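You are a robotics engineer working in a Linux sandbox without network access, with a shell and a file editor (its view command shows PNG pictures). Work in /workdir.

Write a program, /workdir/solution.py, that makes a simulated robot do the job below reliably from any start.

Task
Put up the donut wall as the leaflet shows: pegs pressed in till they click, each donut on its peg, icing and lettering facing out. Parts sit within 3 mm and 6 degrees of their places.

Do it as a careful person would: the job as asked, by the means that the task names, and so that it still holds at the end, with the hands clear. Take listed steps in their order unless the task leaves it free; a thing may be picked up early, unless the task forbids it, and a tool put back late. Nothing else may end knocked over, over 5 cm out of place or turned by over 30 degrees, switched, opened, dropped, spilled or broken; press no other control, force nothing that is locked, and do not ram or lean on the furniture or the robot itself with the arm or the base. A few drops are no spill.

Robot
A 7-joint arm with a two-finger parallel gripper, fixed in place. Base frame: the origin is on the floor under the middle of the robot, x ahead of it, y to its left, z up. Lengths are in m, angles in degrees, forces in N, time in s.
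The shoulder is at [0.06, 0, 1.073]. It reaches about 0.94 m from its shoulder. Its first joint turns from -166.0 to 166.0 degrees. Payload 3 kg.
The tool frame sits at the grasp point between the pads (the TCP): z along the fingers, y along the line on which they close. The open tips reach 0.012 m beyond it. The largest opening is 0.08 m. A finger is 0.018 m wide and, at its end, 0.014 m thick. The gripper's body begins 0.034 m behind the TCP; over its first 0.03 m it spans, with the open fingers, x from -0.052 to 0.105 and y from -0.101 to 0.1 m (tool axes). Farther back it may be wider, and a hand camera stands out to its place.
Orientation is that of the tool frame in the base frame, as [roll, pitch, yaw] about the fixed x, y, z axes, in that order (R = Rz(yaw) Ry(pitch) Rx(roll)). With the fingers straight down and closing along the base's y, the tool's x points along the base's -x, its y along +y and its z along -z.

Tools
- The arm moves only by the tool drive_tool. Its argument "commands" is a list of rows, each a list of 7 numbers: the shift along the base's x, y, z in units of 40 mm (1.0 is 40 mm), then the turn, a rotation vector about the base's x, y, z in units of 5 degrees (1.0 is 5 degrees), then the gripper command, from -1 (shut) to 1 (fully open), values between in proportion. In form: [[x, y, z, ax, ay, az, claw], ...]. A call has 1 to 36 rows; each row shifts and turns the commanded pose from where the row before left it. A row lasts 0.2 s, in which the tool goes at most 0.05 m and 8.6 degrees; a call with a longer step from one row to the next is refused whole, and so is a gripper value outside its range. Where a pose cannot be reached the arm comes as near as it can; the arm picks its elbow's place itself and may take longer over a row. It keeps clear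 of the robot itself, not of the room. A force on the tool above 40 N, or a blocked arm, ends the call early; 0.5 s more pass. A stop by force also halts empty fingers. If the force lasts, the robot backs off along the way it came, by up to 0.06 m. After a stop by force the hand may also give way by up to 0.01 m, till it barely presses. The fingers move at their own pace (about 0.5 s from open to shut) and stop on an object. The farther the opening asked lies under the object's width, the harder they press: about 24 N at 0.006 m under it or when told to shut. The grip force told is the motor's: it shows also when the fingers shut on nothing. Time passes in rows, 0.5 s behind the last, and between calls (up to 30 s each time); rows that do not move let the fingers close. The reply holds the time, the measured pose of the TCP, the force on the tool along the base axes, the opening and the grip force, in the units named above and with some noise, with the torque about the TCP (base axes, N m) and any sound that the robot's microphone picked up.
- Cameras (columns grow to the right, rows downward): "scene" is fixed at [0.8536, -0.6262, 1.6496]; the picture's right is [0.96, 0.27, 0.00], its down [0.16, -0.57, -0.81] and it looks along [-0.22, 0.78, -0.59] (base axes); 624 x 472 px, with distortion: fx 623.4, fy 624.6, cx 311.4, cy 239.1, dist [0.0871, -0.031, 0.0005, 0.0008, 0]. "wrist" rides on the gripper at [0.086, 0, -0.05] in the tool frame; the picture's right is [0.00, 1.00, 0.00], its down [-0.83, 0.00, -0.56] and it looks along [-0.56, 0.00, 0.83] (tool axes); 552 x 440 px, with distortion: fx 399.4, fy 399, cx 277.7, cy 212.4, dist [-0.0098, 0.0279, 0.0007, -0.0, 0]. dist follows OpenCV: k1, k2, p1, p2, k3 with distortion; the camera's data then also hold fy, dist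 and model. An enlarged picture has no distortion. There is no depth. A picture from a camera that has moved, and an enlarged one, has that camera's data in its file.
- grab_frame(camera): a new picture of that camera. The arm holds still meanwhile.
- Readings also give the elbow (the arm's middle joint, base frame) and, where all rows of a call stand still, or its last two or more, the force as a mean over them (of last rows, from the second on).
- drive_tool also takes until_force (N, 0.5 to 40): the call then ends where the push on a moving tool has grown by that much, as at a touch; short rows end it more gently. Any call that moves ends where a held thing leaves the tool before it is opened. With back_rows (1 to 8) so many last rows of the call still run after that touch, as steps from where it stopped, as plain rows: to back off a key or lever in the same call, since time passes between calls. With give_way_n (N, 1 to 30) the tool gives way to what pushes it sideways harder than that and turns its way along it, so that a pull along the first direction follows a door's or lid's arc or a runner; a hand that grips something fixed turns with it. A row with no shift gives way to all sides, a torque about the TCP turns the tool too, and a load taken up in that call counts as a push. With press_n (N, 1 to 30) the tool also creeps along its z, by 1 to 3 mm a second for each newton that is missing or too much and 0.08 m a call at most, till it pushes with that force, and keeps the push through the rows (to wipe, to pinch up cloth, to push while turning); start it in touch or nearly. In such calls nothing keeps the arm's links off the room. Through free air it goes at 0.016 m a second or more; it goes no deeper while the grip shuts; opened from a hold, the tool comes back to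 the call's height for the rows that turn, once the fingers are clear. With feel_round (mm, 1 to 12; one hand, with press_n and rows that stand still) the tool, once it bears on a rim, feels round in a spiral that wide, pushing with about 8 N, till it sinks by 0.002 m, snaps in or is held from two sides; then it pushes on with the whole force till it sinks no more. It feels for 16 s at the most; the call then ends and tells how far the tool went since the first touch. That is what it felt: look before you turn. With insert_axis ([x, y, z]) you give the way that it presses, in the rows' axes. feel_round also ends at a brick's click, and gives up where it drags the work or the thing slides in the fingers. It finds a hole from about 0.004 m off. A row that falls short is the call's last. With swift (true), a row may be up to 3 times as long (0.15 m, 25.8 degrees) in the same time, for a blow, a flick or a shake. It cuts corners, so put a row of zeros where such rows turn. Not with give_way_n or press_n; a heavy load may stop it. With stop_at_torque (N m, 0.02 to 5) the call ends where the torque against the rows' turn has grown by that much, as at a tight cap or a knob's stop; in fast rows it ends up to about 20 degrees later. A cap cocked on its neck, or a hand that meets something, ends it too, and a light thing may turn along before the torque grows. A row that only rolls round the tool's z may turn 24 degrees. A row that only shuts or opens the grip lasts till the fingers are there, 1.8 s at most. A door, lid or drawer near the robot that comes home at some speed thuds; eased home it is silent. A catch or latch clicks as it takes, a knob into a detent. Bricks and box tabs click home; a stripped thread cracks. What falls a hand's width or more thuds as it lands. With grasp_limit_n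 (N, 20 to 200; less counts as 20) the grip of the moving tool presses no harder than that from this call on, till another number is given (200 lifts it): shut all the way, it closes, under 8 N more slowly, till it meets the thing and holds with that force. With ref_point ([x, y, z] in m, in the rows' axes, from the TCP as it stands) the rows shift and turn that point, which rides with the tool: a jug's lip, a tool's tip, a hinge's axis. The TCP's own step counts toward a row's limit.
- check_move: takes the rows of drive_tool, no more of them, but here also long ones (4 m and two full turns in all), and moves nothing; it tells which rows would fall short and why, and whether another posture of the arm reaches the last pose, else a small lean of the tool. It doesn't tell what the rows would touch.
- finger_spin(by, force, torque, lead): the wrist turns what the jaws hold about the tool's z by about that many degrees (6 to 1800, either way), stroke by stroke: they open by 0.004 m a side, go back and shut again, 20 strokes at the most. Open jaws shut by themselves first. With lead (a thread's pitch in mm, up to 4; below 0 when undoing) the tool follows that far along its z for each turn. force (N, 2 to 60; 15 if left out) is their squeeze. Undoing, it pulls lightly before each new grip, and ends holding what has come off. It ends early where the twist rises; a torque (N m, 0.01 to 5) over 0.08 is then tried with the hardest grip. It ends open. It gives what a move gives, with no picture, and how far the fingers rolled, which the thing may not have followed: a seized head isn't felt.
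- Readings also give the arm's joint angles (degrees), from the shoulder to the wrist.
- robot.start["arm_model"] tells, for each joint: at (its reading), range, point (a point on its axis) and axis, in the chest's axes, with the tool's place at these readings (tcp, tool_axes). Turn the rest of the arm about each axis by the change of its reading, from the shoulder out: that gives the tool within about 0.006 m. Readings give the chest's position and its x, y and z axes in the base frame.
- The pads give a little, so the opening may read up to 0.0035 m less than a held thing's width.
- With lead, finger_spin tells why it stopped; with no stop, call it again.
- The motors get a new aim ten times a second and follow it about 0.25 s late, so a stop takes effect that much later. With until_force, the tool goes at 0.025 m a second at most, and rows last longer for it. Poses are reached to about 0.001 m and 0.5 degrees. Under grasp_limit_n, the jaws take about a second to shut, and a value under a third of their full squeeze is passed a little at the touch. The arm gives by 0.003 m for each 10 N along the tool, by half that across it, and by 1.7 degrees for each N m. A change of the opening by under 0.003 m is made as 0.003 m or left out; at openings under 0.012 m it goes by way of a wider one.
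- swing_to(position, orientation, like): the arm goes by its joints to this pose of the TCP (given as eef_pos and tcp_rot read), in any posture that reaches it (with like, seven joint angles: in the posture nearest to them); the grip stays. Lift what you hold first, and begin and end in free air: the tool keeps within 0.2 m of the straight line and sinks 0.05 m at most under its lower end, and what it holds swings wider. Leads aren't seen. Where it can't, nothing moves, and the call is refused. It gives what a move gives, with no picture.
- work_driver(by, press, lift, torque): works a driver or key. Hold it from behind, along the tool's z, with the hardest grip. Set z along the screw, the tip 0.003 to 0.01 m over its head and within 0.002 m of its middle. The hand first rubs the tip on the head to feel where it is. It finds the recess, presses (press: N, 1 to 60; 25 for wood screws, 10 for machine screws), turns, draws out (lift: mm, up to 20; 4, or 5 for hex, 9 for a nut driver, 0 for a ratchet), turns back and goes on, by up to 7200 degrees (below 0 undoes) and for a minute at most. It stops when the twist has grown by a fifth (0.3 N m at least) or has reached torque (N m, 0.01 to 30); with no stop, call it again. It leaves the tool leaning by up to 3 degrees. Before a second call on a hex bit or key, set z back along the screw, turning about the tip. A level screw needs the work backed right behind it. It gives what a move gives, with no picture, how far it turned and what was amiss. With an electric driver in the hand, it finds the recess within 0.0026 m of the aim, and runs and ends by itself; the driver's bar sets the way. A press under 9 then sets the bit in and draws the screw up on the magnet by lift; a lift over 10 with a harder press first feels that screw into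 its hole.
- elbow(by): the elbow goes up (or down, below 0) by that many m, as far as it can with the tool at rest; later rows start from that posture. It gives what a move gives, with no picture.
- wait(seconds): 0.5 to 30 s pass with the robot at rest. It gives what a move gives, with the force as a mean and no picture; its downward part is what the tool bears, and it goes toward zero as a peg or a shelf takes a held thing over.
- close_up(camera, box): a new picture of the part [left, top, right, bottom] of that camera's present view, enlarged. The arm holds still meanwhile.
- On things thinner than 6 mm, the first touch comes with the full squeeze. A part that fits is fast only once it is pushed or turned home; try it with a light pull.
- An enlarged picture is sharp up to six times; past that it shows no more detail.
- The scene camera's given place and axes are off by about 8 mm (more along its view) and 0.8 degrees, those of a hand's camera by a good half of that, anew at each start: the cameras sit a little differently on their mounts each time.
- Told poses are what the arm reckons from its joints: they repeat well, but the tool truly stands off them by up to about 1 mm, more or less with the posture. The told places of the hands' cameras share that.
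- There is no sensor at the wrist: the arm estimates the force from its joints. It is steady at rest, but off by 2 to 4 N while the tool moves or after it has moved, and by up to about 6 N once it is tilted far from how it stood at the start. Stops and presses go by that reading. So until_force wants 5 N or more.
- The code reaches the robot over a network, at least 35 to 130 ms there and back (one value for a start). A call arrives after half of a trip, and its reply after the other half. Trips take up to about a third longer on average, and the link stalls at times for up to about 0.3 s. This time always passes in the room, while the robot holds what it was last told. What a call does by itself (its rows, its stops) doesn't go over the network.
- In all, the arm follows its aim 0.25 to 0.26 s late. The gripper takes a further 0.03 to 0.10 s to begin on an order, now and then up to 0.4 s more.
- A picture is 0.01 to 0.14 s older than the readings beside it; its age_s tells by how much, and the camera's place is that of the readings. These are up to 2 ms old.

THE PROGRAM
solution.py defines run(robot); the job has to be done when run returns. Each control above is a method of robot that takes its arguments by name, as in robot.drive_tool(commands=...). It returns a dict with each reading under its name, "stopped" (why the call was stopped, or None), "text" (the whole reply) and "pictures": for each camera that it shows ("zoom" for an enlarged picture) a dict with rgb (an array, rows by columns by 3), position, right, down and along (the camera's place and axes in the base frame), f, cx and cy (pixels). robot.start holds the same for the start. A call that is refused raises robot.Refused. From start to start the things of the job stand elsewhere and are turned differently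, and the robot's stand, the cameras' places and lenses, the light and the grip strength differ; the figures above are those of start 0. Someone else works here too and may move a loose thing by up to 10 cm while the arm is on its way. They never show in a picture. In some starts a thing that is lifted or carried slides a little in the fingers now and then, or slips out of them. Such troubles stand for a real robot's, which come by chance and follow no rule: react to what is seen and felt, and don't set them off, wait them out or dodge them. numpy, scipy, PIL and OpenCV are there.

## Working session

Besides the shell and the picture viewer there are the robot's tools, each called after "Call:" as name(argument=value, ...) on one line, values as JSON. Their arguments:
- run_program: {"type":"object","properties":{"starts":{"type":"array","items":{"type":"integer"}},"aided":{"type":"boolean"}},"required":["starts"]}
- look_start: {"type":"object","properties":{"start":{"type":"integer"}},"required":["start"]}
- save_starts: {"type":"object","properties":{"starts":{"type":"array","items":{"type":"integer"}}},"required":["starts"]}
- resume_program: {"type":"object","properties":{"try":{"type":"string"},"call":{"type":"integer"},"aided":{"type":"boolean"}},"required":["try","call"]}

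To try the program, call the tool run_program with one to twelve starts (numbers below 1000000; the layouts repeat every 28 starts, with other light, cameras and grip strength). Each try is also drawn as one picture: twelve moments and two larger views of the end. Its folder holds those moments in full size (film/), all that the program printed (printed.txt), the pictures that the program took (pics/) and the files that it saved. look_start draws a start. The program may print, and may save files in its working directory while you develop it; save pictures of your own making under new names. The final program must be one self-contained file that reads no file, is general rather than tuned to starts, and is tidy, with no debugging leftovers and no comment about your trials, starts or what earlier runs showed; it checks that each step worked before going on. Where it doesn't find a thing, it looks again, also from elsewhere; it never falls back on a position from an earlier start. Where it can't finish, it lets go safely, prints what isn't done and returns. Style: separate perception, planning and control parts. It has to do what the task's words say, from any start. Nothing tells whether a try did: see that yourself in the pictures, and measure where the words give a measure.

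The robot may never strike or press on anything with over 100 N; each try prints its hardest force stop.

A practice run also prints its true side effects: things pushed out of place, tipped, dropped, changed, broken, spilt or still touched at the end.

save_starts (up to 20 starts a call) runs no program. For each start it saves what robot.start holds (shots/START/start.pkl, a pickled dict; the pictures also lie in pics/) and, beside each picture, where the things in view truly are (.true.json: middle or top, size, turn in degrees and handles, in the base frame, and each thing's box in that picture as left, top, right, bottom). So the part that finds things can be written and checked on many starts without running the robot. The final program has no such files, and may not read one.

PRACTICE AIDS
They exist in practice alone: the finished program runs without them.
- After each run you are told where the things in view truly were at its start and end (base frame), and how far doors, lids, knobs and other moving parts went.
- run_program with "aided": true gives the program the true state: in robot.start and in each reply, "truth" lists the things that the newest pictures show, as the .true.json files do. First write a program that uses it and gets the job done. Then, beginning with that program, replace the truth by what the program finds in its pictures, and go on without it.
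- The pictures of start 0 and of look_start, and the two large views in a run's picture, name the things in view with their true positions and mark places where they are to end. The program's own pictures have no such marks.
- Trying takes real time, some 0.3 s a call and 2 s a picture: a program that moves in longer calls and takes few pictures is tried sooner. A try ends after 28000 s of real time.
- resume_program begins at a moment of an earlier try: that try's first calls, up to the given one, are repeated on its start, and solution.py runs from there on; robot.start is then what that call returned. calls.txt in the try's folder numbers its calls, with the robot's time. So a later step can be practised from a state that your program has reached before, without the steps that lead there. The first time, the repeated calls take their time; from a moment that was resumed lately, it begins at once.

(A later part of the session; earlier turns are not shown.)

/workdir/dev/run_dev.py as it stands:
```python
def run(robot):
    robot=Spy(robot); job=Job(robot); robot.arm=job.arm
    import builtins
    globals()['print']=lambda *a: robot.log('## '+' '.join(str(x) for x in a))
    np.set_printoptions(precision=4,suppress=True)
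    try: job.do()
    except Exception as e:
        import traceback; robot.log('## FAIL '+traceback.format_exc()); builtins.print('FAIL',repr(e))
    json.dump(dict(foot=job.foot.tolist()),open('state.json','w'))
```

View /workdir/dev/g.png

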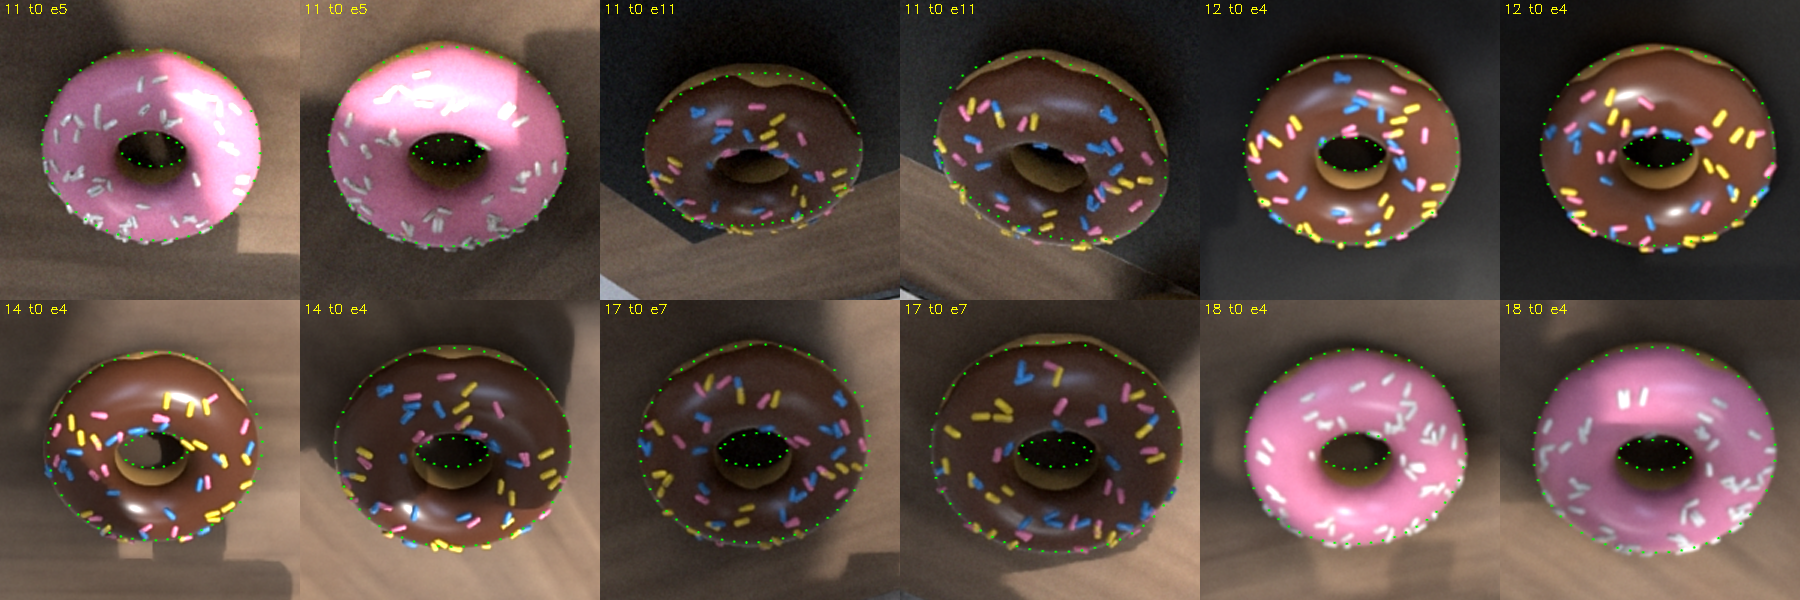

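```bash
cd /workdir && ls && wc -l src/* dev/* && cat mk.sh && cat src/a_head.py src/b1_camera.py
```

```text
dev
mk.sh
pics
runs
shots
solution.py
src
start0
     113 src/a_head.py
     284 src/b1_camera.py
     123 src/b2_things.py
     136 src/b3_small.py
     227 src/c1_kin.py
     103 src/c2_grasps.py
     129 src/d1_arm.py
     519 src/d2_job.py
    4865 dev/a.png
   12343 dev/b.png
      30 dev/data.py
      29 dev/dbg.py
      20 dev/e1.py
      30 dev/e2.py
      20 dev/e3.py
      18 dev/e4.py
      17 dev/e5.py
      30 dev/e6.py
      18 dev/e7.py
      20 dev/e8.py
      17 dev/e9.py
      88 dev/explib.py
    6735 dev/g.png
      57 dev/g1.py
   10210 dev/g2.png
      11 dev/grid.py
      11 dev/inhand.py
      61 dev/kin.py
      10 dev/lay.py
      29 dev/lib.py
    9088 dev/m0.png
    8693 dev/m12.png
    8865 dev/m18.png
    5961 dev/m24.png
    8586 dev/m6.png
      21 dev/mont.py
       9 dev/run_dev.py
       8 dev/show.py
      25 dev/t1.py
      19 dev/t10.py
      13 dev/t11.py
       8 dev/t12.py
      10 dev/t13.py
      16 dev/t14.py
      13 dev/t15.py
      21 dev/t16.py
       9 dev/t17.py
      18 dev/t18.py
      19 dev/t19.py
       9 dev/t2.py
      11 dev/t20.py
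       8 dev/t3.py
      24 dev/t4.py
      20 dev/t5.py
       7 dev/t6.py
      16 dev/t7.py
      10 dev/t8.py
      15 dev/t9.py
      21 dev/vis.py
   77846 total
cd /workdir; cat src/a_*.py src/b*.py src/c*.py src/d*.py dev/dbg.py dev/run_dev.py > solution.py; python -c "exec(open('solution.py').read())"
"""Puts up the donut wall: board into the foot, sign on its tab, six pegs, six donuts.

Poses are 4 x 4 matrices in the base frame; lengths are in m and angles in degrees, but for the
planner's joint vectors, which are in radians. The frames of the foot, the board and the sign have
their origin in the middle of the underside, x away from the onlooker, y to the left and z up.
A peg's frame lies in its outer end and a donut's in its middle, with z out of the wall.
"""
import collections
import itertools
import warnings

import cv2
import numpy as np
from scipy import ndimage
from scipy.sparse.csgraph import shortest_path
from scipy.spatial.transform import Rotation

# ------------------------------------------------------------------------------------------------
# The kit and the leaflet's plan
# ------------------------------------------------------------------------------------------------
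TABLE_Z = 0.74
FOOT = np.array([0.140, 0.290, 0.032])
SLOT = np.array([0.0128, 0.261, 0.024])
SLOT_X = -0.004
BOARD = np.array([0.012, 0.260, 0.200])
TAB = np.array([0.010, 0.060, 0.016])
BOARD_HOLDER = np.array([0.080, 0.120, 0.035])
SIGN = np.array([0.020, 0.130, 0.042])
PEG_RADIUS, PEG_BODY, PEG_TENON = 0.006, 0.042, 0.009
PEG_TOP = 0.058
PEG_HOLDER = np.array([0.084, 0.136, 0.016])
PEG_PITCH = 0.048
DONUT_RADIUS, DONUT_HOLE, DONUT_HEIGHT = 0.027, 0.0087, 0.020
DONUT_STANDOFF = 0.0165
HOLE_RADIUS = 0.00425
HOLES = [(y, z) for z in (0.158, 0.082) for y in (0.085, 0.0, -0.085)]
ICINGS = ["pink", "brown", "white", "white", "pink", "brown"]

X, Y, Z = np.eye(3)


class Trouble(Exception):
    """A step did not work."""


# ------------------------------------------------------------------------------------------------
# Geometry
# ------------------------------------------------------------------------------------------------
def unit(v):
    return v / np.maximum(np.linalg.norm(v, axis=-1, keepdims=True), 1e-12)


def pose(rotation=np.eye(3), position=(0, 0, 0)):
    result = np.eye(4)
    result[:3, :3], result[:3, 3] = rotation, position
    return result


def shift(*offset):
    return pose(position=offset if len(offset) == 3 else offset[0])


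def turn(axis, degrees):
    return pose(cv2.Rodrigues(np.radians(degrees) * np.asarray(axis, float))[0])


def inverse(frame):
    return pose(frame[:3, :3].T, -frame[:3, :3].T @ frame[:3, 3])


def carry(frame, points):
    return np.asarray(points) @ frame[:3, :3].T + frame[:3, 3]


def place(frame):
    return frame[:3, 3]


def nudge(step):
    """The small motion that a shift (m) and a rotation vector (degrees) stand for."""
    return pose(cv2.Rodrigues(np.radians(np.asarray(step[3:6], float)))[0], step[:3])


def difference(start, end):
    """Shift and rotation vector (degrees) from one pose to another, in base axes."""
    rotation = Rotation.from_matrix(end[:3, :3] @ start[:3, :3].T)
    return place(end) - place(start), rotation.as_rotvec(degrees=True)


def apart(first, second):
    """Distance and angle between two poses."""
    return tuple(np.linalg.norm(part) for part in difference(first, second))


def standing(x, y, yaw, z=TABLE_Z):
    return shift(x, y, z) @ turn(Z, yaw)


def heading(vector):
    return np.degrees(np.arctan2(vector[1], vector[0]))


def bearing(degrees):
    return np.array([np.cos(np.radians(degrees)), np.sin(np.radians(degrees)), 0.0])


def along_axis(axis, position):
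    """A pose whose z is the given axis."""
    axis = unit(axis)
    side = unit(np.cross(axis, X if abs(axis[0]) < 0.9 else Y))
    return pose(np.c_[np.cross(side, axis), side, axis], position)


# ------------------------------------------------------------------------------------------------
# Perception: pictures and the fitting of outlines
# ------------------------------------------------------------------------------------------------
CAMERA = pose(np.c_[[0, 1, 0], [-0.8270, 0, -0.5622], [-0.5622, 0, 0.8270]], [0.086, 0, -0.05])
LIGHT, WARM, GOLD = np.eye(3)
HUES = np.float32([[100, -100, 0], [-100, 200, -100]])


def tones(rgb):
    """Brightness, and two hues that shadows leave alone: red over green, and yellow beyond that."""
    return 0.5 * rgb.mean(-1), *np.moveaxis(np.log(rgb + 6) @ HUES.T, -1, 0)


class Box:
    """A box of the given size round the origin of a pose."""

    def __init__(self, frame, size):
        self.frame, self.half = frame, np.asarray(size, float) / 2

    @classmethod
    def between(cls, frame, low, high):
        low, high = np.minimum(low, high), np.maximum(low, high)
        return cls(frame @ shift((low + high) / 2), high - low)

    @classmethod
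    def on(cls, frame, size):
        """The box that stands on the origin of the pose."""
        return cls(frame @ shift(0, 0, size[2] / 2), size)

    def moved(self, frame):
        return Box(frame @ self.frame, 2 * self.half)

    def holds(self, point, margin=0.0):
        return bool((np.abs(carry(inverse(self.frame), point)) < self.half + margin).all())

    def hides(self, eye, points):
        start = carry(inverse(self.frame), eye)
        way = carry(inverse(self.frame), points) - start
        way = np.where(np.abs(way) < 1e-9, 1e-9, way)
        first, second = (-self.half - start) / way, (self.half - start) / way
        enter, leave = np.minimum(first, second).max(-1), np.maximum(first, second).min(-1)
        return (enter < leave) & (enter < 1) & (leave > 0)


def finger_boxes(opening):
    """The two fingers in the tool frame."""
    steps = [(0.0105, 0.0145, -0.010, 0.012), (0.0105, 0.021, -0.022, -0.010), (0.012, 0.027, -0.036, -0.022)]
    return [Box.between(np.eye(4), (-x, side * opening / 2, back), (x, side * (opening / 2 + y), front))
            for side in (-1, 1) for x, y, back, front in steps]


class Picture:
    """A picture of the hand's camera.

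    `mount` is how the camera truly sits off its told place, and `gain` undoes its colour cast.
    """

    def __init__(self, shot, mount, gain, opening):
        self.raw = np.asarray(shot["rgb"], np.float32)
        self.rgb = self.raw * np.float32(gain)
        self.size = np.array(self.raw.shape[1::-1])
        u, _, v = np.linalg.svd(np.c_[shot["right"], shot["down"], shot["along"]])
        self.told = pose(u @ v, shot["position"])
        self.tool = self.told @ inverse(CAMERA)
        self.mount = mount
        self.focal = np.array([shot["f"], shot.get("fy", shot["f"])])
        self.centre = np.array([shot["cx"], shot["cy"]])
        self.lens = np.asarray(shot.get("dist", np.zeros(5)), float)
        self.fingers = [Box(self.tool @ box.frame, 2 * box.half + 0.003) for box in finger_boxes(opening)]
        self.screens = []

    @property
    def frame(self):
        return self.told @ self.mount

    @property
    def eye(self):
        return place(self.frame)

    def _distort(self, flat):
        k1, k2, p1, p2, k3 = self.lens
        x, y = flat[..., 0], flat[..., 1]
        r2 = np.minimum(x * x + y * y, 2.0)
        gain = 1 + r2 * (k1 + r2 * (k2 + r2 * k3))
        return np.stack([x * gain + 2 * p1 * x * y + p2 * (r2 + 2 * x * x),
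                         y * gain + 2 * p2 * x * y + p1 * (r2 + 2 * y * y)], -1)

    def project(self, points, remount=np.eye(4)):
        seen = carry(inverse(self.frame @ remount), points)
        flat = np.clip(seen[..., :2] / np.maximum(seen[..., 2:], 1e-4), -5, 5)
        return self._distort(flat) * self.focal + self.centre

    def rays(self, pixels):
        flat = target = (np.asarray(pixels, float) - self.centre) / self.focal
        for _ in range(4):
            flat = flat + target - self._distort(flat)
        return unit(np.concatenate([flat, np.ones_like(flat[..., :1])], -1)) @ self.frame[:3, :3].T

    def at_height(self, pixels, z):
        rays = self.rays(pixels)
        return self.eye + rays * (z - self.eye[2]) / np.minimum(rays[..., 2:], -1e-3)

    def shows(self, points, rim=3):
        pixels = self.project(points)
        shown = ((pixels > rim) & (pixels < self.size - 1 - rim)).all(-1)
        for box in self.fingers + self.screens:
            shown &= ~box.hides(self.eye, points)
        return shown

    def sample(self, pixels, image=None):
        pixels = np.asarray(pixels, np.float32)
        grid = pixels.reshape(pixels.shape[0], -1, 2)
        values = cv2.remap(self.rgb if image is None else image, grid, None, cv2.INTER_LINEAR,
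                           borderMode=cv2.BORDER_REPLICATE)
        return values.reshape(pixels.shape[:-1] + values.shape[2:])

    def tones_at(self, points):
        """Brightness and the two hues at those of the points that the picture shows."""
        points = np.reshape(points, (-1, 3))
        return tones(self.sample(self.project(points), cv2.GaussianBlur(self.rgb, (0, 0), 0.7))[self.shows(points)])

    def scale(self, point):
        """Pixels to the metre at this point."""
        return self.focal[0] / max(carry(inverse(self.frame), point)[2], 0.02)


class Plan:
    """A picture redrawn on the xy plane of a pose: rows run along its x, columns along its y."""

    def __init__(self, picture, frame, radius, cell):
        self.frame, self.cell, self.middle = frame, cell, int(radius / cell)
        ticks = np.arange(-self.middle, self.middle + 1) * cell
        points = carry(frame, np.stack(np.meshgrid(ticks, ticks, [0.0], indexing="ij"), -1)[:, :, 0])
        pixels, blur = picture.project(points), max(0.4 * cell * picture.scale(place(frame)), 0.6)
        self.light, self.warm, self.gold = tones(picture.sample(pixels, cv2.GaussianBlur(picture.rgb, (0, 0), blur)))
        self.glare = picture.sample(pixels, picture.raw).max(-1) > 250
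        self.points, self.shown = points, picture.shows(points)

    def search(self, layers, score, step):
        """The best score and pose of a pattern that repeats after half a turn.

        `score` gets a function mean(layer, x, y) over the ranges x and y of the pattern; the last
        layer is the share that the picture shows.
        """
        stack = np.dstack([layer * self.shown for layer in layers] + [self.shown]).astype(np.float32)
        size, pad, best = stack.shape[0], int(0.2 / self.cell), (-np.inf, None)
        for angle in np.arange(0, 180, step):
            spin = cv2.getRotationMatrix2D((self.middle, self.middle), -angle, 1)
            sums = cv2.integral(np.pad(cv2.warpAffine(stack, spin, (size, size)), ((pad, pad), (pad, pad), (0, 0))),
                                sdepth=cv2.CV_32F).transpose(2, 0, 1).copy()

            def mean(layer, x, y):
                r0, c0 = (int(round(pad + 0.5 + low / self.cell)) for low in (min(x), min(y)))
                r1, c1 = (int(round(pad + 0.5 + high / self.cell)) for high in (max(x), max(y)))
                corner = [sums[layer, r:r + size, c:c + size] for r in (r0, r1) for c in (c0, c1)]
                return (corner[0] - corner[1] - corner[2] + corner[3]) / ((r1 - r0) * (c1 - c0))

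            scores = score(mean)
            row, column = np.unravel_index(np.argmax(scores), scores.shape)
            if scores[row, column] > best[0]:
                offset = shift((row - self.middle) * self.cell, (column - self.middle) * self.cell, 0)
                best = scores[row, column], self.frame @ turn(Z, angle) @ offset
        return best


def edge(start, end, inward, tint=None, spacing=0.006):
    """Sample points of a straight edge. Inward of it lies more of the colour `tint`; None: any change."""
    start, end = np.asarray(start, float), np.asarray(end, float)
    count = max(2, int(np.linalg.norm(end - start) / spacing))
    points = start + np.outer((np.arange(count) + 1) / (count + 1), end - start)
    return curve(points, end - start, inward, tint)


def curve(points, tangents, inward, tint=None):
    parts = [points, unit(np.asarray(tangents, float)), inward, np.zeros(3) if tint is None else tint]
    return np.stack(np.broadcast_arrays(*parts), 1)


def polygon(corners, tint=None, spacing=0.006):
    corners = np.asarray(corners, float)
    ends = np.roll(corners, -1, 0)
    return np.concatenate([edge(a, b, unit(corners.mean(0) - (a + b) / 2), tint, spacing)
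                           for a, b in zip(corners, ends)])


def rectangle(size, z, x=0.0):
    return [(x + i * size[0] / 2, j * size[1] / 2, z) for i, j in ((-1, -1), (1, -1), (1, 1), (-1, 1))]


def grid(xs, ys, zs):
    return np.stack(np.meshgrid(xs, ys, zs, indexing="ij"), -1).reshape(-1, 3)


def box_outline(size, eye, tint, spacing=0.004):
    """The silhouette of a box that stands on the origin."""
    half, middle, edges = size / 2, Z * size[2] / 2, []
    for (i, j), a, b in itertools.product(itertools.permutations(range(3), 2), (-1, 1), (-1, 1)):
        if a * (eye - middle)[i] > half[i] and b * (eye - middle)[j] <= half[j]:
            first, second, third = np.eye(3)[[i, j, 3 - i - j]]
            centre = middle + (a * first + b * second) * half
            edges.append(edge(centre - third * half, centre + third * half, -a * first - b * second, tint, spacing))
    return np.concatenate(edges)


def trace(picture, samples, frame, reach):
    """Finds each sample's edge within `reach` of where it should be.

    Gives the samples in view, where their edges lie in the picture, the normals and the contrast.
    """
    samples = samples[picture.shows(carry(frame, samples[:, 0]), rim=5)]
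    if not len(samples):
        return np.zeros((0, 3)), np.zeros((0, 2)), np.zeros((0, 2)), np.zeros(0)
    points, tangents, inward, tint = samples.transpose(1, 0, 2)
    pixels = picture.project(carry(frame, points))
    along = unit(picture.project(carry(frame, points + 1e-4 * tangents)) - pixels)
    normal = along[:, ::-1] * (1, -1)
    normal *= np.sign(((picture.project(carry(frame, points + 1e-4 * inward)) - pixels) * normal).sum(1))[:, None]
    span = max(2.0, max(reach, 0.0012) * picture.scale(carry(frame, points.mean(0))))
    offsets = np.arange(-int(2 * span) - 6, int(2 * span) + 7) / 2
    grid = (pixels[:, None, None] + offsets[:, None, None] * normal[:, None, None]
            + np.arange(-2, 3)[:, None] * along[:, None, None])
    profile = picture.sample(grid).mean(2)
    slope = 2 * ndimage.gaussian_filter1d(profile, 1.6, axis=1, order=1, mode="nearest")
    level = 6 + ndimage.gaussian_filter1d(profile, 8, axis=1, mode="nearest")
    slope = np.dstack([0.5 * slope.mean(-1), slope / level @ HUES.T])
    contrast = np.where(tint.any(1)[:, None], np.einsum("nkc,nc->nk", slope, tint), np.linalg.norm(slope, axis=2))
    peak = (contrast >= np.roll(contrast, 1, 1)) & (contrast >= np.roll(contrast, -1, 1)) & (np.abs(offsets) <= span)
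    index = np.argmax(np.where(peak, contrast * np.exp(-0.7 * (offsets / span) ** 2), -1), 1).clip(1, len(offsets) - 2)
    rows = np.arange(len(index))
    before, top, after = (contrast[rows, index + k] for k in (-1, 0, 1))
    offset = offsets[index] + np.clip(0.25 * (after - before) / np.maximum(2 * top - before - after, 1e-6), -0.5, 0.5)
    return points, pixels + offset[:, None] * normal, normal, np.where(peak[rows, index], np.maximum(top, 0), 0)


def settle(residuals, step, slack, weight, spread, rounds=4):
    """Robust least squares in which each unknown is also drawn to zero according to its slack."""
    free = np.flatnonzero(slack)
    for _ in range(rounds):
        misses = residuals(step)
        slopes = np.stack([(residuals(step + 1e-3 * slack * (np.arange(len(step)) == k)) - misses) / 1e-3
                           for k in free], 1)
        weighted = slopes.T * weight / (spread ** 2 + misses ** 2)
        step = step.copy()
        step[free] -= slack[free] * np.linalg.solve(weighted @ slopes + np.eye(len(free)),
                                                    weighted @ misses + step[free] / slack[free])
    return step


def fit(pictures, outline, guess, slack, reach=0.008, mount_slack=np.zeros(6)):
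    """Moves `guess` till the outline lies on the pictures' edges.

    `outline` gives the edge samples seen from an eye in the thing's frame. `slack` tells how far
    the pose may be off along and about its own axes. Returns the pose, the share of the outline
    that was found, and the change of the camera's mount.
    """
    slack, step, support = np.r_[slack, mount_slack], np.zeros(12), 0.0
    mounts = [picture.mount for picture in pictures]
    for span in reach * np.array([1, 0.7, 0.45, 0.25, 0.12, 0.06]):
        frame, marks = guess @ nudge(step[:6]), []
        for picture, mount in zip(pictures, mounts):
            picture.mount = mount @ nudge(step[6:])
            marks.append(trace(picture, outline(carry(inverse(frame), picture.eye)), frame, span))
            picture.mount = mount

        def residuals(trial):
            moved, remount = guess @ nudge(trial[:6]), nudge(trial[6:])
            return np.concatenate([((picture.project(carry(moved, points), remount) - found) * normal).sum(1)
                                   for picture, (points, found, normal, _) in zip(pictures, marks)])

        contrast = np.concatenate([mark[3] for mark in marks])
        if len(contrast) < 8:
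            return guess, 0.0, np.eye(4)
        weight = contrast ** 2 / (contrast ** 2 + 2.0 ** 2)
        scale = pictures[0].scale(place(frame))
        step = settle(residuals, step, slack, weight, max(0.4, 0.2 * span * scale))
        support = np.mean((np.abs(residuals(step)) < max(1.0, 0.0006 * scale)) & (contrast > 1.0))
    return guess @ nudge(step[:6]), support, nudge(step[6:])


def ground(picture, z):
    """The level pose at this height in the middle of the picture."""
    return shift(picture.at_height(picture.centre, z))
```

```bash
cd /workdir && cat src/b2_things.py src/b3_small.py
```

```text
# ------------------------------------------------------------------------------------------------
# Perception: the foot, and the camera's calibration on it
# ------------------------------------------------------------------------------------------------
FLAT = np.array([0.01, 0.01, 0, 0, 0, 5.0])


def foot_outline(_eye):
    return np.concatenate([polygon(rectangle(FOOT, FOOT[2]), LIGHT),
                           polygon(rectangle(SLOT, FOOT[2], SLOT_X), -LIGHT, 0.004)])


def find_foot(picture):
    """The foot, known by its dark slot between two bright bands, or None."""
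    plan = Plan(picture, ground(picture, TABLE_Z + FOOT[2]), 0.5, 0.003)

    def score(mean):
        steps = [mean(0, (side * 0.012, side * 0.05), y) - mean(0, (-0.004, 0.004), y)
                 for side in (-1, 1) for y in ((-0.13, -0.045), (-0.045, 0.045), (0.045, 0.13))]
        for side in (-1, 1):
            end = (side * 0.133, side * 0.143)
            steps.append(mean(0, (-0.004, 0.004), end) - mean(0, (-0.004, 0.004), (side * 0.112, side * 0.128)))
            steps.append(mean(0, (-0.05, 0.05), end) - mean(0, (-0.05, 0.05), (side * 0.148, side * 0.163)) + 0.15)
        return (mean(-1, (-0.05, 0.05), (-0.163, 0.163)) > 0.995) * np.min(steps, 0)

    strength, frame = plan.search([np.log(plan.light + 3)], score, 2.0)
    if strength < 0.25:
        return None
    if frame[:2, 0] @ place(frame)[:2] < 0:
        frame = frame @ turn(Z, 180)
    frame, support, _ = fit([picture], foot_outline, frame @ shift(-SLOT_X, 0, -FOOT[2]), FLAT + [0, 0, 0.004, 0, 0, 0])
    return standing(*place(frame)[:2], heading(frame[:, 0])) if support > 0.7 else None


def white_balance(pictures, foot):
    """The gains that make the marble a neutral light grey."""
    spots = carry(foot, grid(np.r_[-0.06:-0.015:0.004, 0.012:0.06:0.004], np.r_[-0.13:0.13:0.004], [FOOT[2]]))
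    colours = np.concatenate([p.sample(p.project(spots), p.raw)[p.shows(spots)] for p in pictures])
    colours = colours[colours.max(1) <= max(250, np.percentile(colours.max(1), 20))]
    return 180 / np.median(colours[colours.sum(1) >= np.median(colours.sum(1))], 0)


def calibrate(pictures, foot):
    """The foot's pose and the camera's true mount, from pictures of the foot from several sides."""
    for height, reach in ((0, 0.012), (0.002, 0.002)):
        foot, support, remount = fit(pictures, foot_outline, foot, [0.01, 0.01, height, 0, 0, 2], reach,
                                     [0.005, 0.005, 0.008, 0.6, 0.6, 0.6])
        for picture in pictures:
            picture.mount = picture.mount @ remount
    return foot, pictures[0].mount, support


# ------------------------------------------------------------------------------------------------
# Perception: the board and the sign
# ------------------------------------------------------------------------------------------------
GREEN = unit(GOLD - 1.5 * WARM)
CREAM = unit(GOLD - WARM)


def is_green(warm, gold):
    return (gold > 22) & (warm < 6)


def board_outline(_eye):
    """The rim of the green face, as far as it stands out of a slot."""
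    x, y, top = -BOARD[0] / 2, BOARD[1] / 2, BOARD[2]
    return np.concatenate([edge((x, -y, top), (x, y, top), -Z, unit(0.15 * GREEN - LIGHT), 0.004)]
                          + [edge((x, side * y, 0.03), (x, side * y, top), -side * Y, unit(0.4 * GREEN - LIGHT), 0.004)
                             for side in (-1, 1)])


def find_board(picture):
    """The board that stands upright with its green face toward the camera, or None."""
    centre = ground(picture, TABLE_Z + 0.11)
    plans = [Plan(picture, shift(0, 0, rise) @ centre, 0.45, 0.003) for rise in (-0.045, 0.05)]
    strip = np.all([is_green(plan.warm, plan.gold) & plan.shown for plan in plans], 0)
    labels, count = ndimage.label(ndimage.binary_closing(strip, iterations=2))
    if not count:
        return None
    points = plans[0].points[labels == 1 + np.argmax(np.bincount(labels.ravel())[1:])]
    if len(points) < 100:
        return None
    across, along = np.linalg.eigh(np.cov(points[:, :2].T))[1].T
    across = across * np.sign(across @ (points.mean(0) - picture.eye)[:2])
    spread = np.percentile((points - points.mean(0))[:, :2] @ along, [1, 99])
    fits = [fit([picture], board_outline, standing(*(points.mean(0)[:2] + along * middle), heading(across), TABLE_Z + 0.008),
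                [0.02, 0.02, 0, 0, 0, 8], 0.025)[:2] for middle in spread + [BOARD[1] / 2, -BOARD[1] / 2]]
    frame, support = max(fits, key=lambda result: result[1])
    return frame if support > 0.6 else None


def sign_outline(eye):
    return box_outline(SIGN, eye, CREAM)


def find_sign(picture):
    """The sign that stands on the table, whichever way it faces, or None."""
    centre = ground(picture, TABLE_Z)
    cell = 0.002 if picture.scale(place(centre)) > 1200 else 0.003
    plans = [Plan(picture, shift(0, 0, z) @ centre, 150 * cell, cell) for z in (0.036, 0.018)]
    cream = np.all([((p.gold > 3) & (p.gold < 20) & (p.warm < 11) & (p.light > 14) | p.glare) & p.shown for p in plans], 0)

    def score(mean):
        inside = np.min([mean(0, (-0.008, 0.008), (y, y + 0.04)) for y in (-0.06, -0.02, 0.02)], 0)
        flanks = [mean(0, (side * 0.024, side * 0.036), (-0.06, 0.06)) for side in (-1, 1)]
        flanks += [mean(0, (-0.01, 0.01), (side * 0.07, side * 0.09)) for side in (-1, 1)]
        return inside - np.max(flanks, 0) + 0.2 * mean(0, (-0.014, 0.014), (-0.07, 0.07))

    strength, frame = plans[0].search([cream], score, 4.0)
    if strength < 0.5:
        return None
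    frame, support, _ = fit([picture], sign_outline, standing(*place(frame)[:2], heading(frame[:, 0])), FLAT, 0.012)
    return frame if support > 0.6 else None


def lettering(picture, sign):
    """The sign's pose with its lettering toward -x, or None if the picture does not tell."""
    if carry(inverse(sign), picture.eye)[0] > 0:
        sign = sign @ turn(Z, 180)
    face = carry(sign, grid([-SIGN[0] / 2], np.linspace(-0.045, 0.045, 60), np.linspace(0.011, 0.031, 12)))
    _, warm, _ = picture.tones_at(face)
    if len(warm) < 0.6 * len(face) or unit(face.mean(0) - picture.eye) @ sign[:3, 0] < 0.25:
        return None
    return sign if np.mean(warm > 28) > 0.08 else sign @ turn(Z, 180)
# ------------------------------------------------------------------------------------------------
# Perception: the pegs
# ------------------------------------------------------------------------------------------------
PEG_SEATS = grid([-PEG_PITCH / 2, PEG_PITCH / 2], [-PEG_PITCH, 0, PEG_PITCH], [PEG_TOP])


def is_brass(warm, gold):
    return (gold > 42) & (warm > 14)


def peg_outline(eye):
    """The silhouette of a peg's body."""
    angles = np.arctan2(eye[1], eye[0]) + np.linspace(0, 2 * np.pi, 24, endpoint=False)
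    out = np.c_[np.cos(angles), np.sin(angles), 0 * angles]
    inner = (out @ eye > PEG_RADIUS) == (eye[2] > -PEG_BODY / 2)
    rim = np.where(inner[:, None], PEG_RADIUS * out - PEG_BODY * Z, 0.0053 * out - 0.0015 * Z)
    parts = [curve(rim, np.cross(Z, out), -out + np.outer(2 * inner - 1, Z), GOLD)]
    graze = np.arccos(min(1, PEG_RADIUS / np.linalg.norm(eye[:2])))
    if graze > 1:
        for side in (bearing(np.degrees(angles[0] + graze)), bearing(np.degrees(angles[0] - graze))):
            parts.append(edge(PEG_RADIUS * side - 0.003 * Z, PEG_RADIUS * side - PEG_BODY * Z, -side, GOLD, 0.003))
    return np.concatenate(parts)


def shows_peg(picture, peg):
    """Whether there is brass along the peg's axis; None if that is hidden."""
    _, warm, gold = picture.tones_at(carry(peg, grid([-0.002, 0.002], [-0.002, 0.002], np.linspace(-0.036, -0.004, 9))))
    return np.mean(is_brass(warm, gold)) > 0.3 if len(warm) > 12 else None


def find_peg_holder(picture):
    """The block of pale wood in which pegs stand, or None."""
    centre = ground(picture, TABLE_Z + PEG_HOLDER[2])
    cell = 0.002 if picture.scale(place(centre)) > 1200 else 0.003
    plan = Plan(picture, centre, 150 * cell, cell)
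    wood = (plan.gold > 5) & (plan.warm > 7) & (plan.light > 12) | plan.glare

    def score(mean):
        inside = np.min([mean(0, (0, i * 0.038), (0, j * 0.064)) for i in (-1, 1) for j in (-1, 1)], 0)
        flanks = [mean(0, (side * 0.046, side * 0.06), (-0.06, 0.06)) for side in (-1, 1)]
        flanks += [mean(0, (-0.036, 0.036), (side * 0.072, side * 0.086)) for side in (-1, 1)]
        return inside - np.mean(flanks, 0) + 4 * np.minimum(mean(1, (-0.045, 0.045), (-0.07, 0.07)), 0.05)

    strength, frame = plan.search([wood, is_brass(plan.warm, plan.gold)], score, 4.0)
    if strength < 0.55:
        return None
    frame, support, _ = fit([picture], lambda eye: box_outline(PEG_HOLDER, eye, GOLD),
                            standing(*place(frame)[:2], heading(frame[:, 0])), FLAT)
    return frame if support > 0.5 else None


def fit_peg(pictures, guess):
    """The standing peg near the guess, or None."""
    peg, support, _ = fit(pictures, peg_outline, guess, [0.005, 0.005, 0, 0.2, 0.2, 0], 0.006)
    return peg if support > 0.5 and shows_peg(pictures[-1], peg) else None


# ------------------------------------------------------------------------------------------------
# Perception: the donuts
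# ------------------------------------------------------------------------------------------------
RIM_TINTS = {"pink": unit(WARM - 0.4 * GOLD + 0.4 * LIGHT), "brown": unit(WARM - 0.5 * GOLD),
             "white": unit(LIGHT + 0.3 * GOLD), "dough": unit(0.5 * WARM + 0.6 * GOLD + LIGHT)}


def donut_outline(eye, colour):
    """The outer silhouette of a donut, and that of its hole."""
    angles = np.linspace(0, 2 * np.pi, 48, endpoint=False)
    out = np.c_[np.cos(angles), np.sin(angles), 0 * angles]
    ring, tube = (DONUT_RADIUS + DONUT_HOLE) / 2, np.array([1, 1, 0]) * (DONUT_RADIUS - DONUT_HOLE) / 2 + Z * DONUT_HEIGHT / 2
    sight = unit(eye - ring * out)
    normal = unit(out * np.abs(sight[:, 2:]) - Z * np.sign(sight[:, 2:]) * (sight * out).sum(1, keepdims=True))
    parts = []
    for side in (1, -1):
        points = ring * out + side * tube * unit(tube * normal)
        tangents = np.roll(points, -1, 0) - np.roll(points, 1, 0)
        tint = np.where(points[:, 2:] < -0.002, RIM_TINTS["dough"], RIM_TINTS[colour])
        samples = curve(points, tangents, -side * normal, tint)
        if side > 0:
            parts.append(samples)
        elif abs(unit(eye)[2]) > 0.68:
            parts.append(samples[(np.abs(out @ unit(eye)) > 0.85 * (1 - unit(eye)[2] ** 2))][::2])
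    return np.concatenate(parts)


def face_of(picture, donut):
    """The colour of the donut's face that is turned to the camera, or None if it is no donut's."""
    side = np.sign(carry(inverse(donut), picture.eye)[2])
    spots = [radius * bearing(angle) + side * 0.008 * Z for radius in (0.014, 0.018, 0.022) for angle in range(0, 360, 6)]
    samples = picture.tones_at(carry(donut, spots))
    if len(samples[0]) < 40:
        return None
    light, warm, gold = np.median(samples, 1)
    if warm < 12:
        return "white" if abs(gold) < 12 and light > 28 else None
    if gold > 14:
        return "dough"
    if gold < -30 or gold < -20 and light > 60:
        return "pink"
    return "brown" if gold < -8 else None


def fit_donut(pictures, guess, colour, reach=0.004):
    """The donut's pose near the guess, and the share of its outline that was found."""
    return fit(pictures, lambda eye: donut_outline(eye, colour), guess, [0.006, 0.006, 0.003, 8, 8, 0], reach)[:2]


def find_donuts(picture, height=TABLE_Z):
    """The donuts that lie flat or nearly so, each as its colour and pose."""
    cell = 0.002
    plan = Plan(picture, ground(picture, height + 0.018), 0.45, cell)

    def ring(image, radius):
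        steps = [np.round(radius * bearing(angle)[:2] / cell).astype(int) for angle in range(0, 360, 30)]
        return np.array([np.roll(image, -step, (0, 1)) for step in steps])

    def roundness(layer):
        layer = cv2.GaussianBlur(layer, (0, 0), 1.6)
        body = ring(layer, 0.019)
        return np.sort(np.minimum(body, np.median(body, 0)) - ring(layer, 0.035), 0)[1:7].mean(0)

    light = 30 * np.log(plan.light + 6)
    hollow = np.median(ring(light, 0.018), 0) - cv2.GaussianBlur(light, (0, 0), 1.5)
    score = np.maximum(roundness((np.abs(plan.gold + 2) + np.maximum(plan.warm - 18, 0)).clip(6, 36)),
                       np.minimum(roundness(light), 2 * hollow))
    score *= ring(plan.shown, 0.022).all(0)
    peaks = np.argwhere((score > 6) & (score == ndimage.maximum_filter(score, 21)))
    found = []
    for row, column in sorted(peaks.tolist(), key=lambda peak: -score[tuple(peak)])[:12]:
        guess = shift(picture.at_height(picture.project(plan.points[row, column]), height + 0.0145))
        colour = face_of(picture, guess)
        if colour and all(apart(guess, other)[0] > 0.03 for _, other in found):
            donut, support = fit_donut([picture], guess, colour, 0.006)
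            if support > 0.4:
                found.append((colour, donut))
    return found
```

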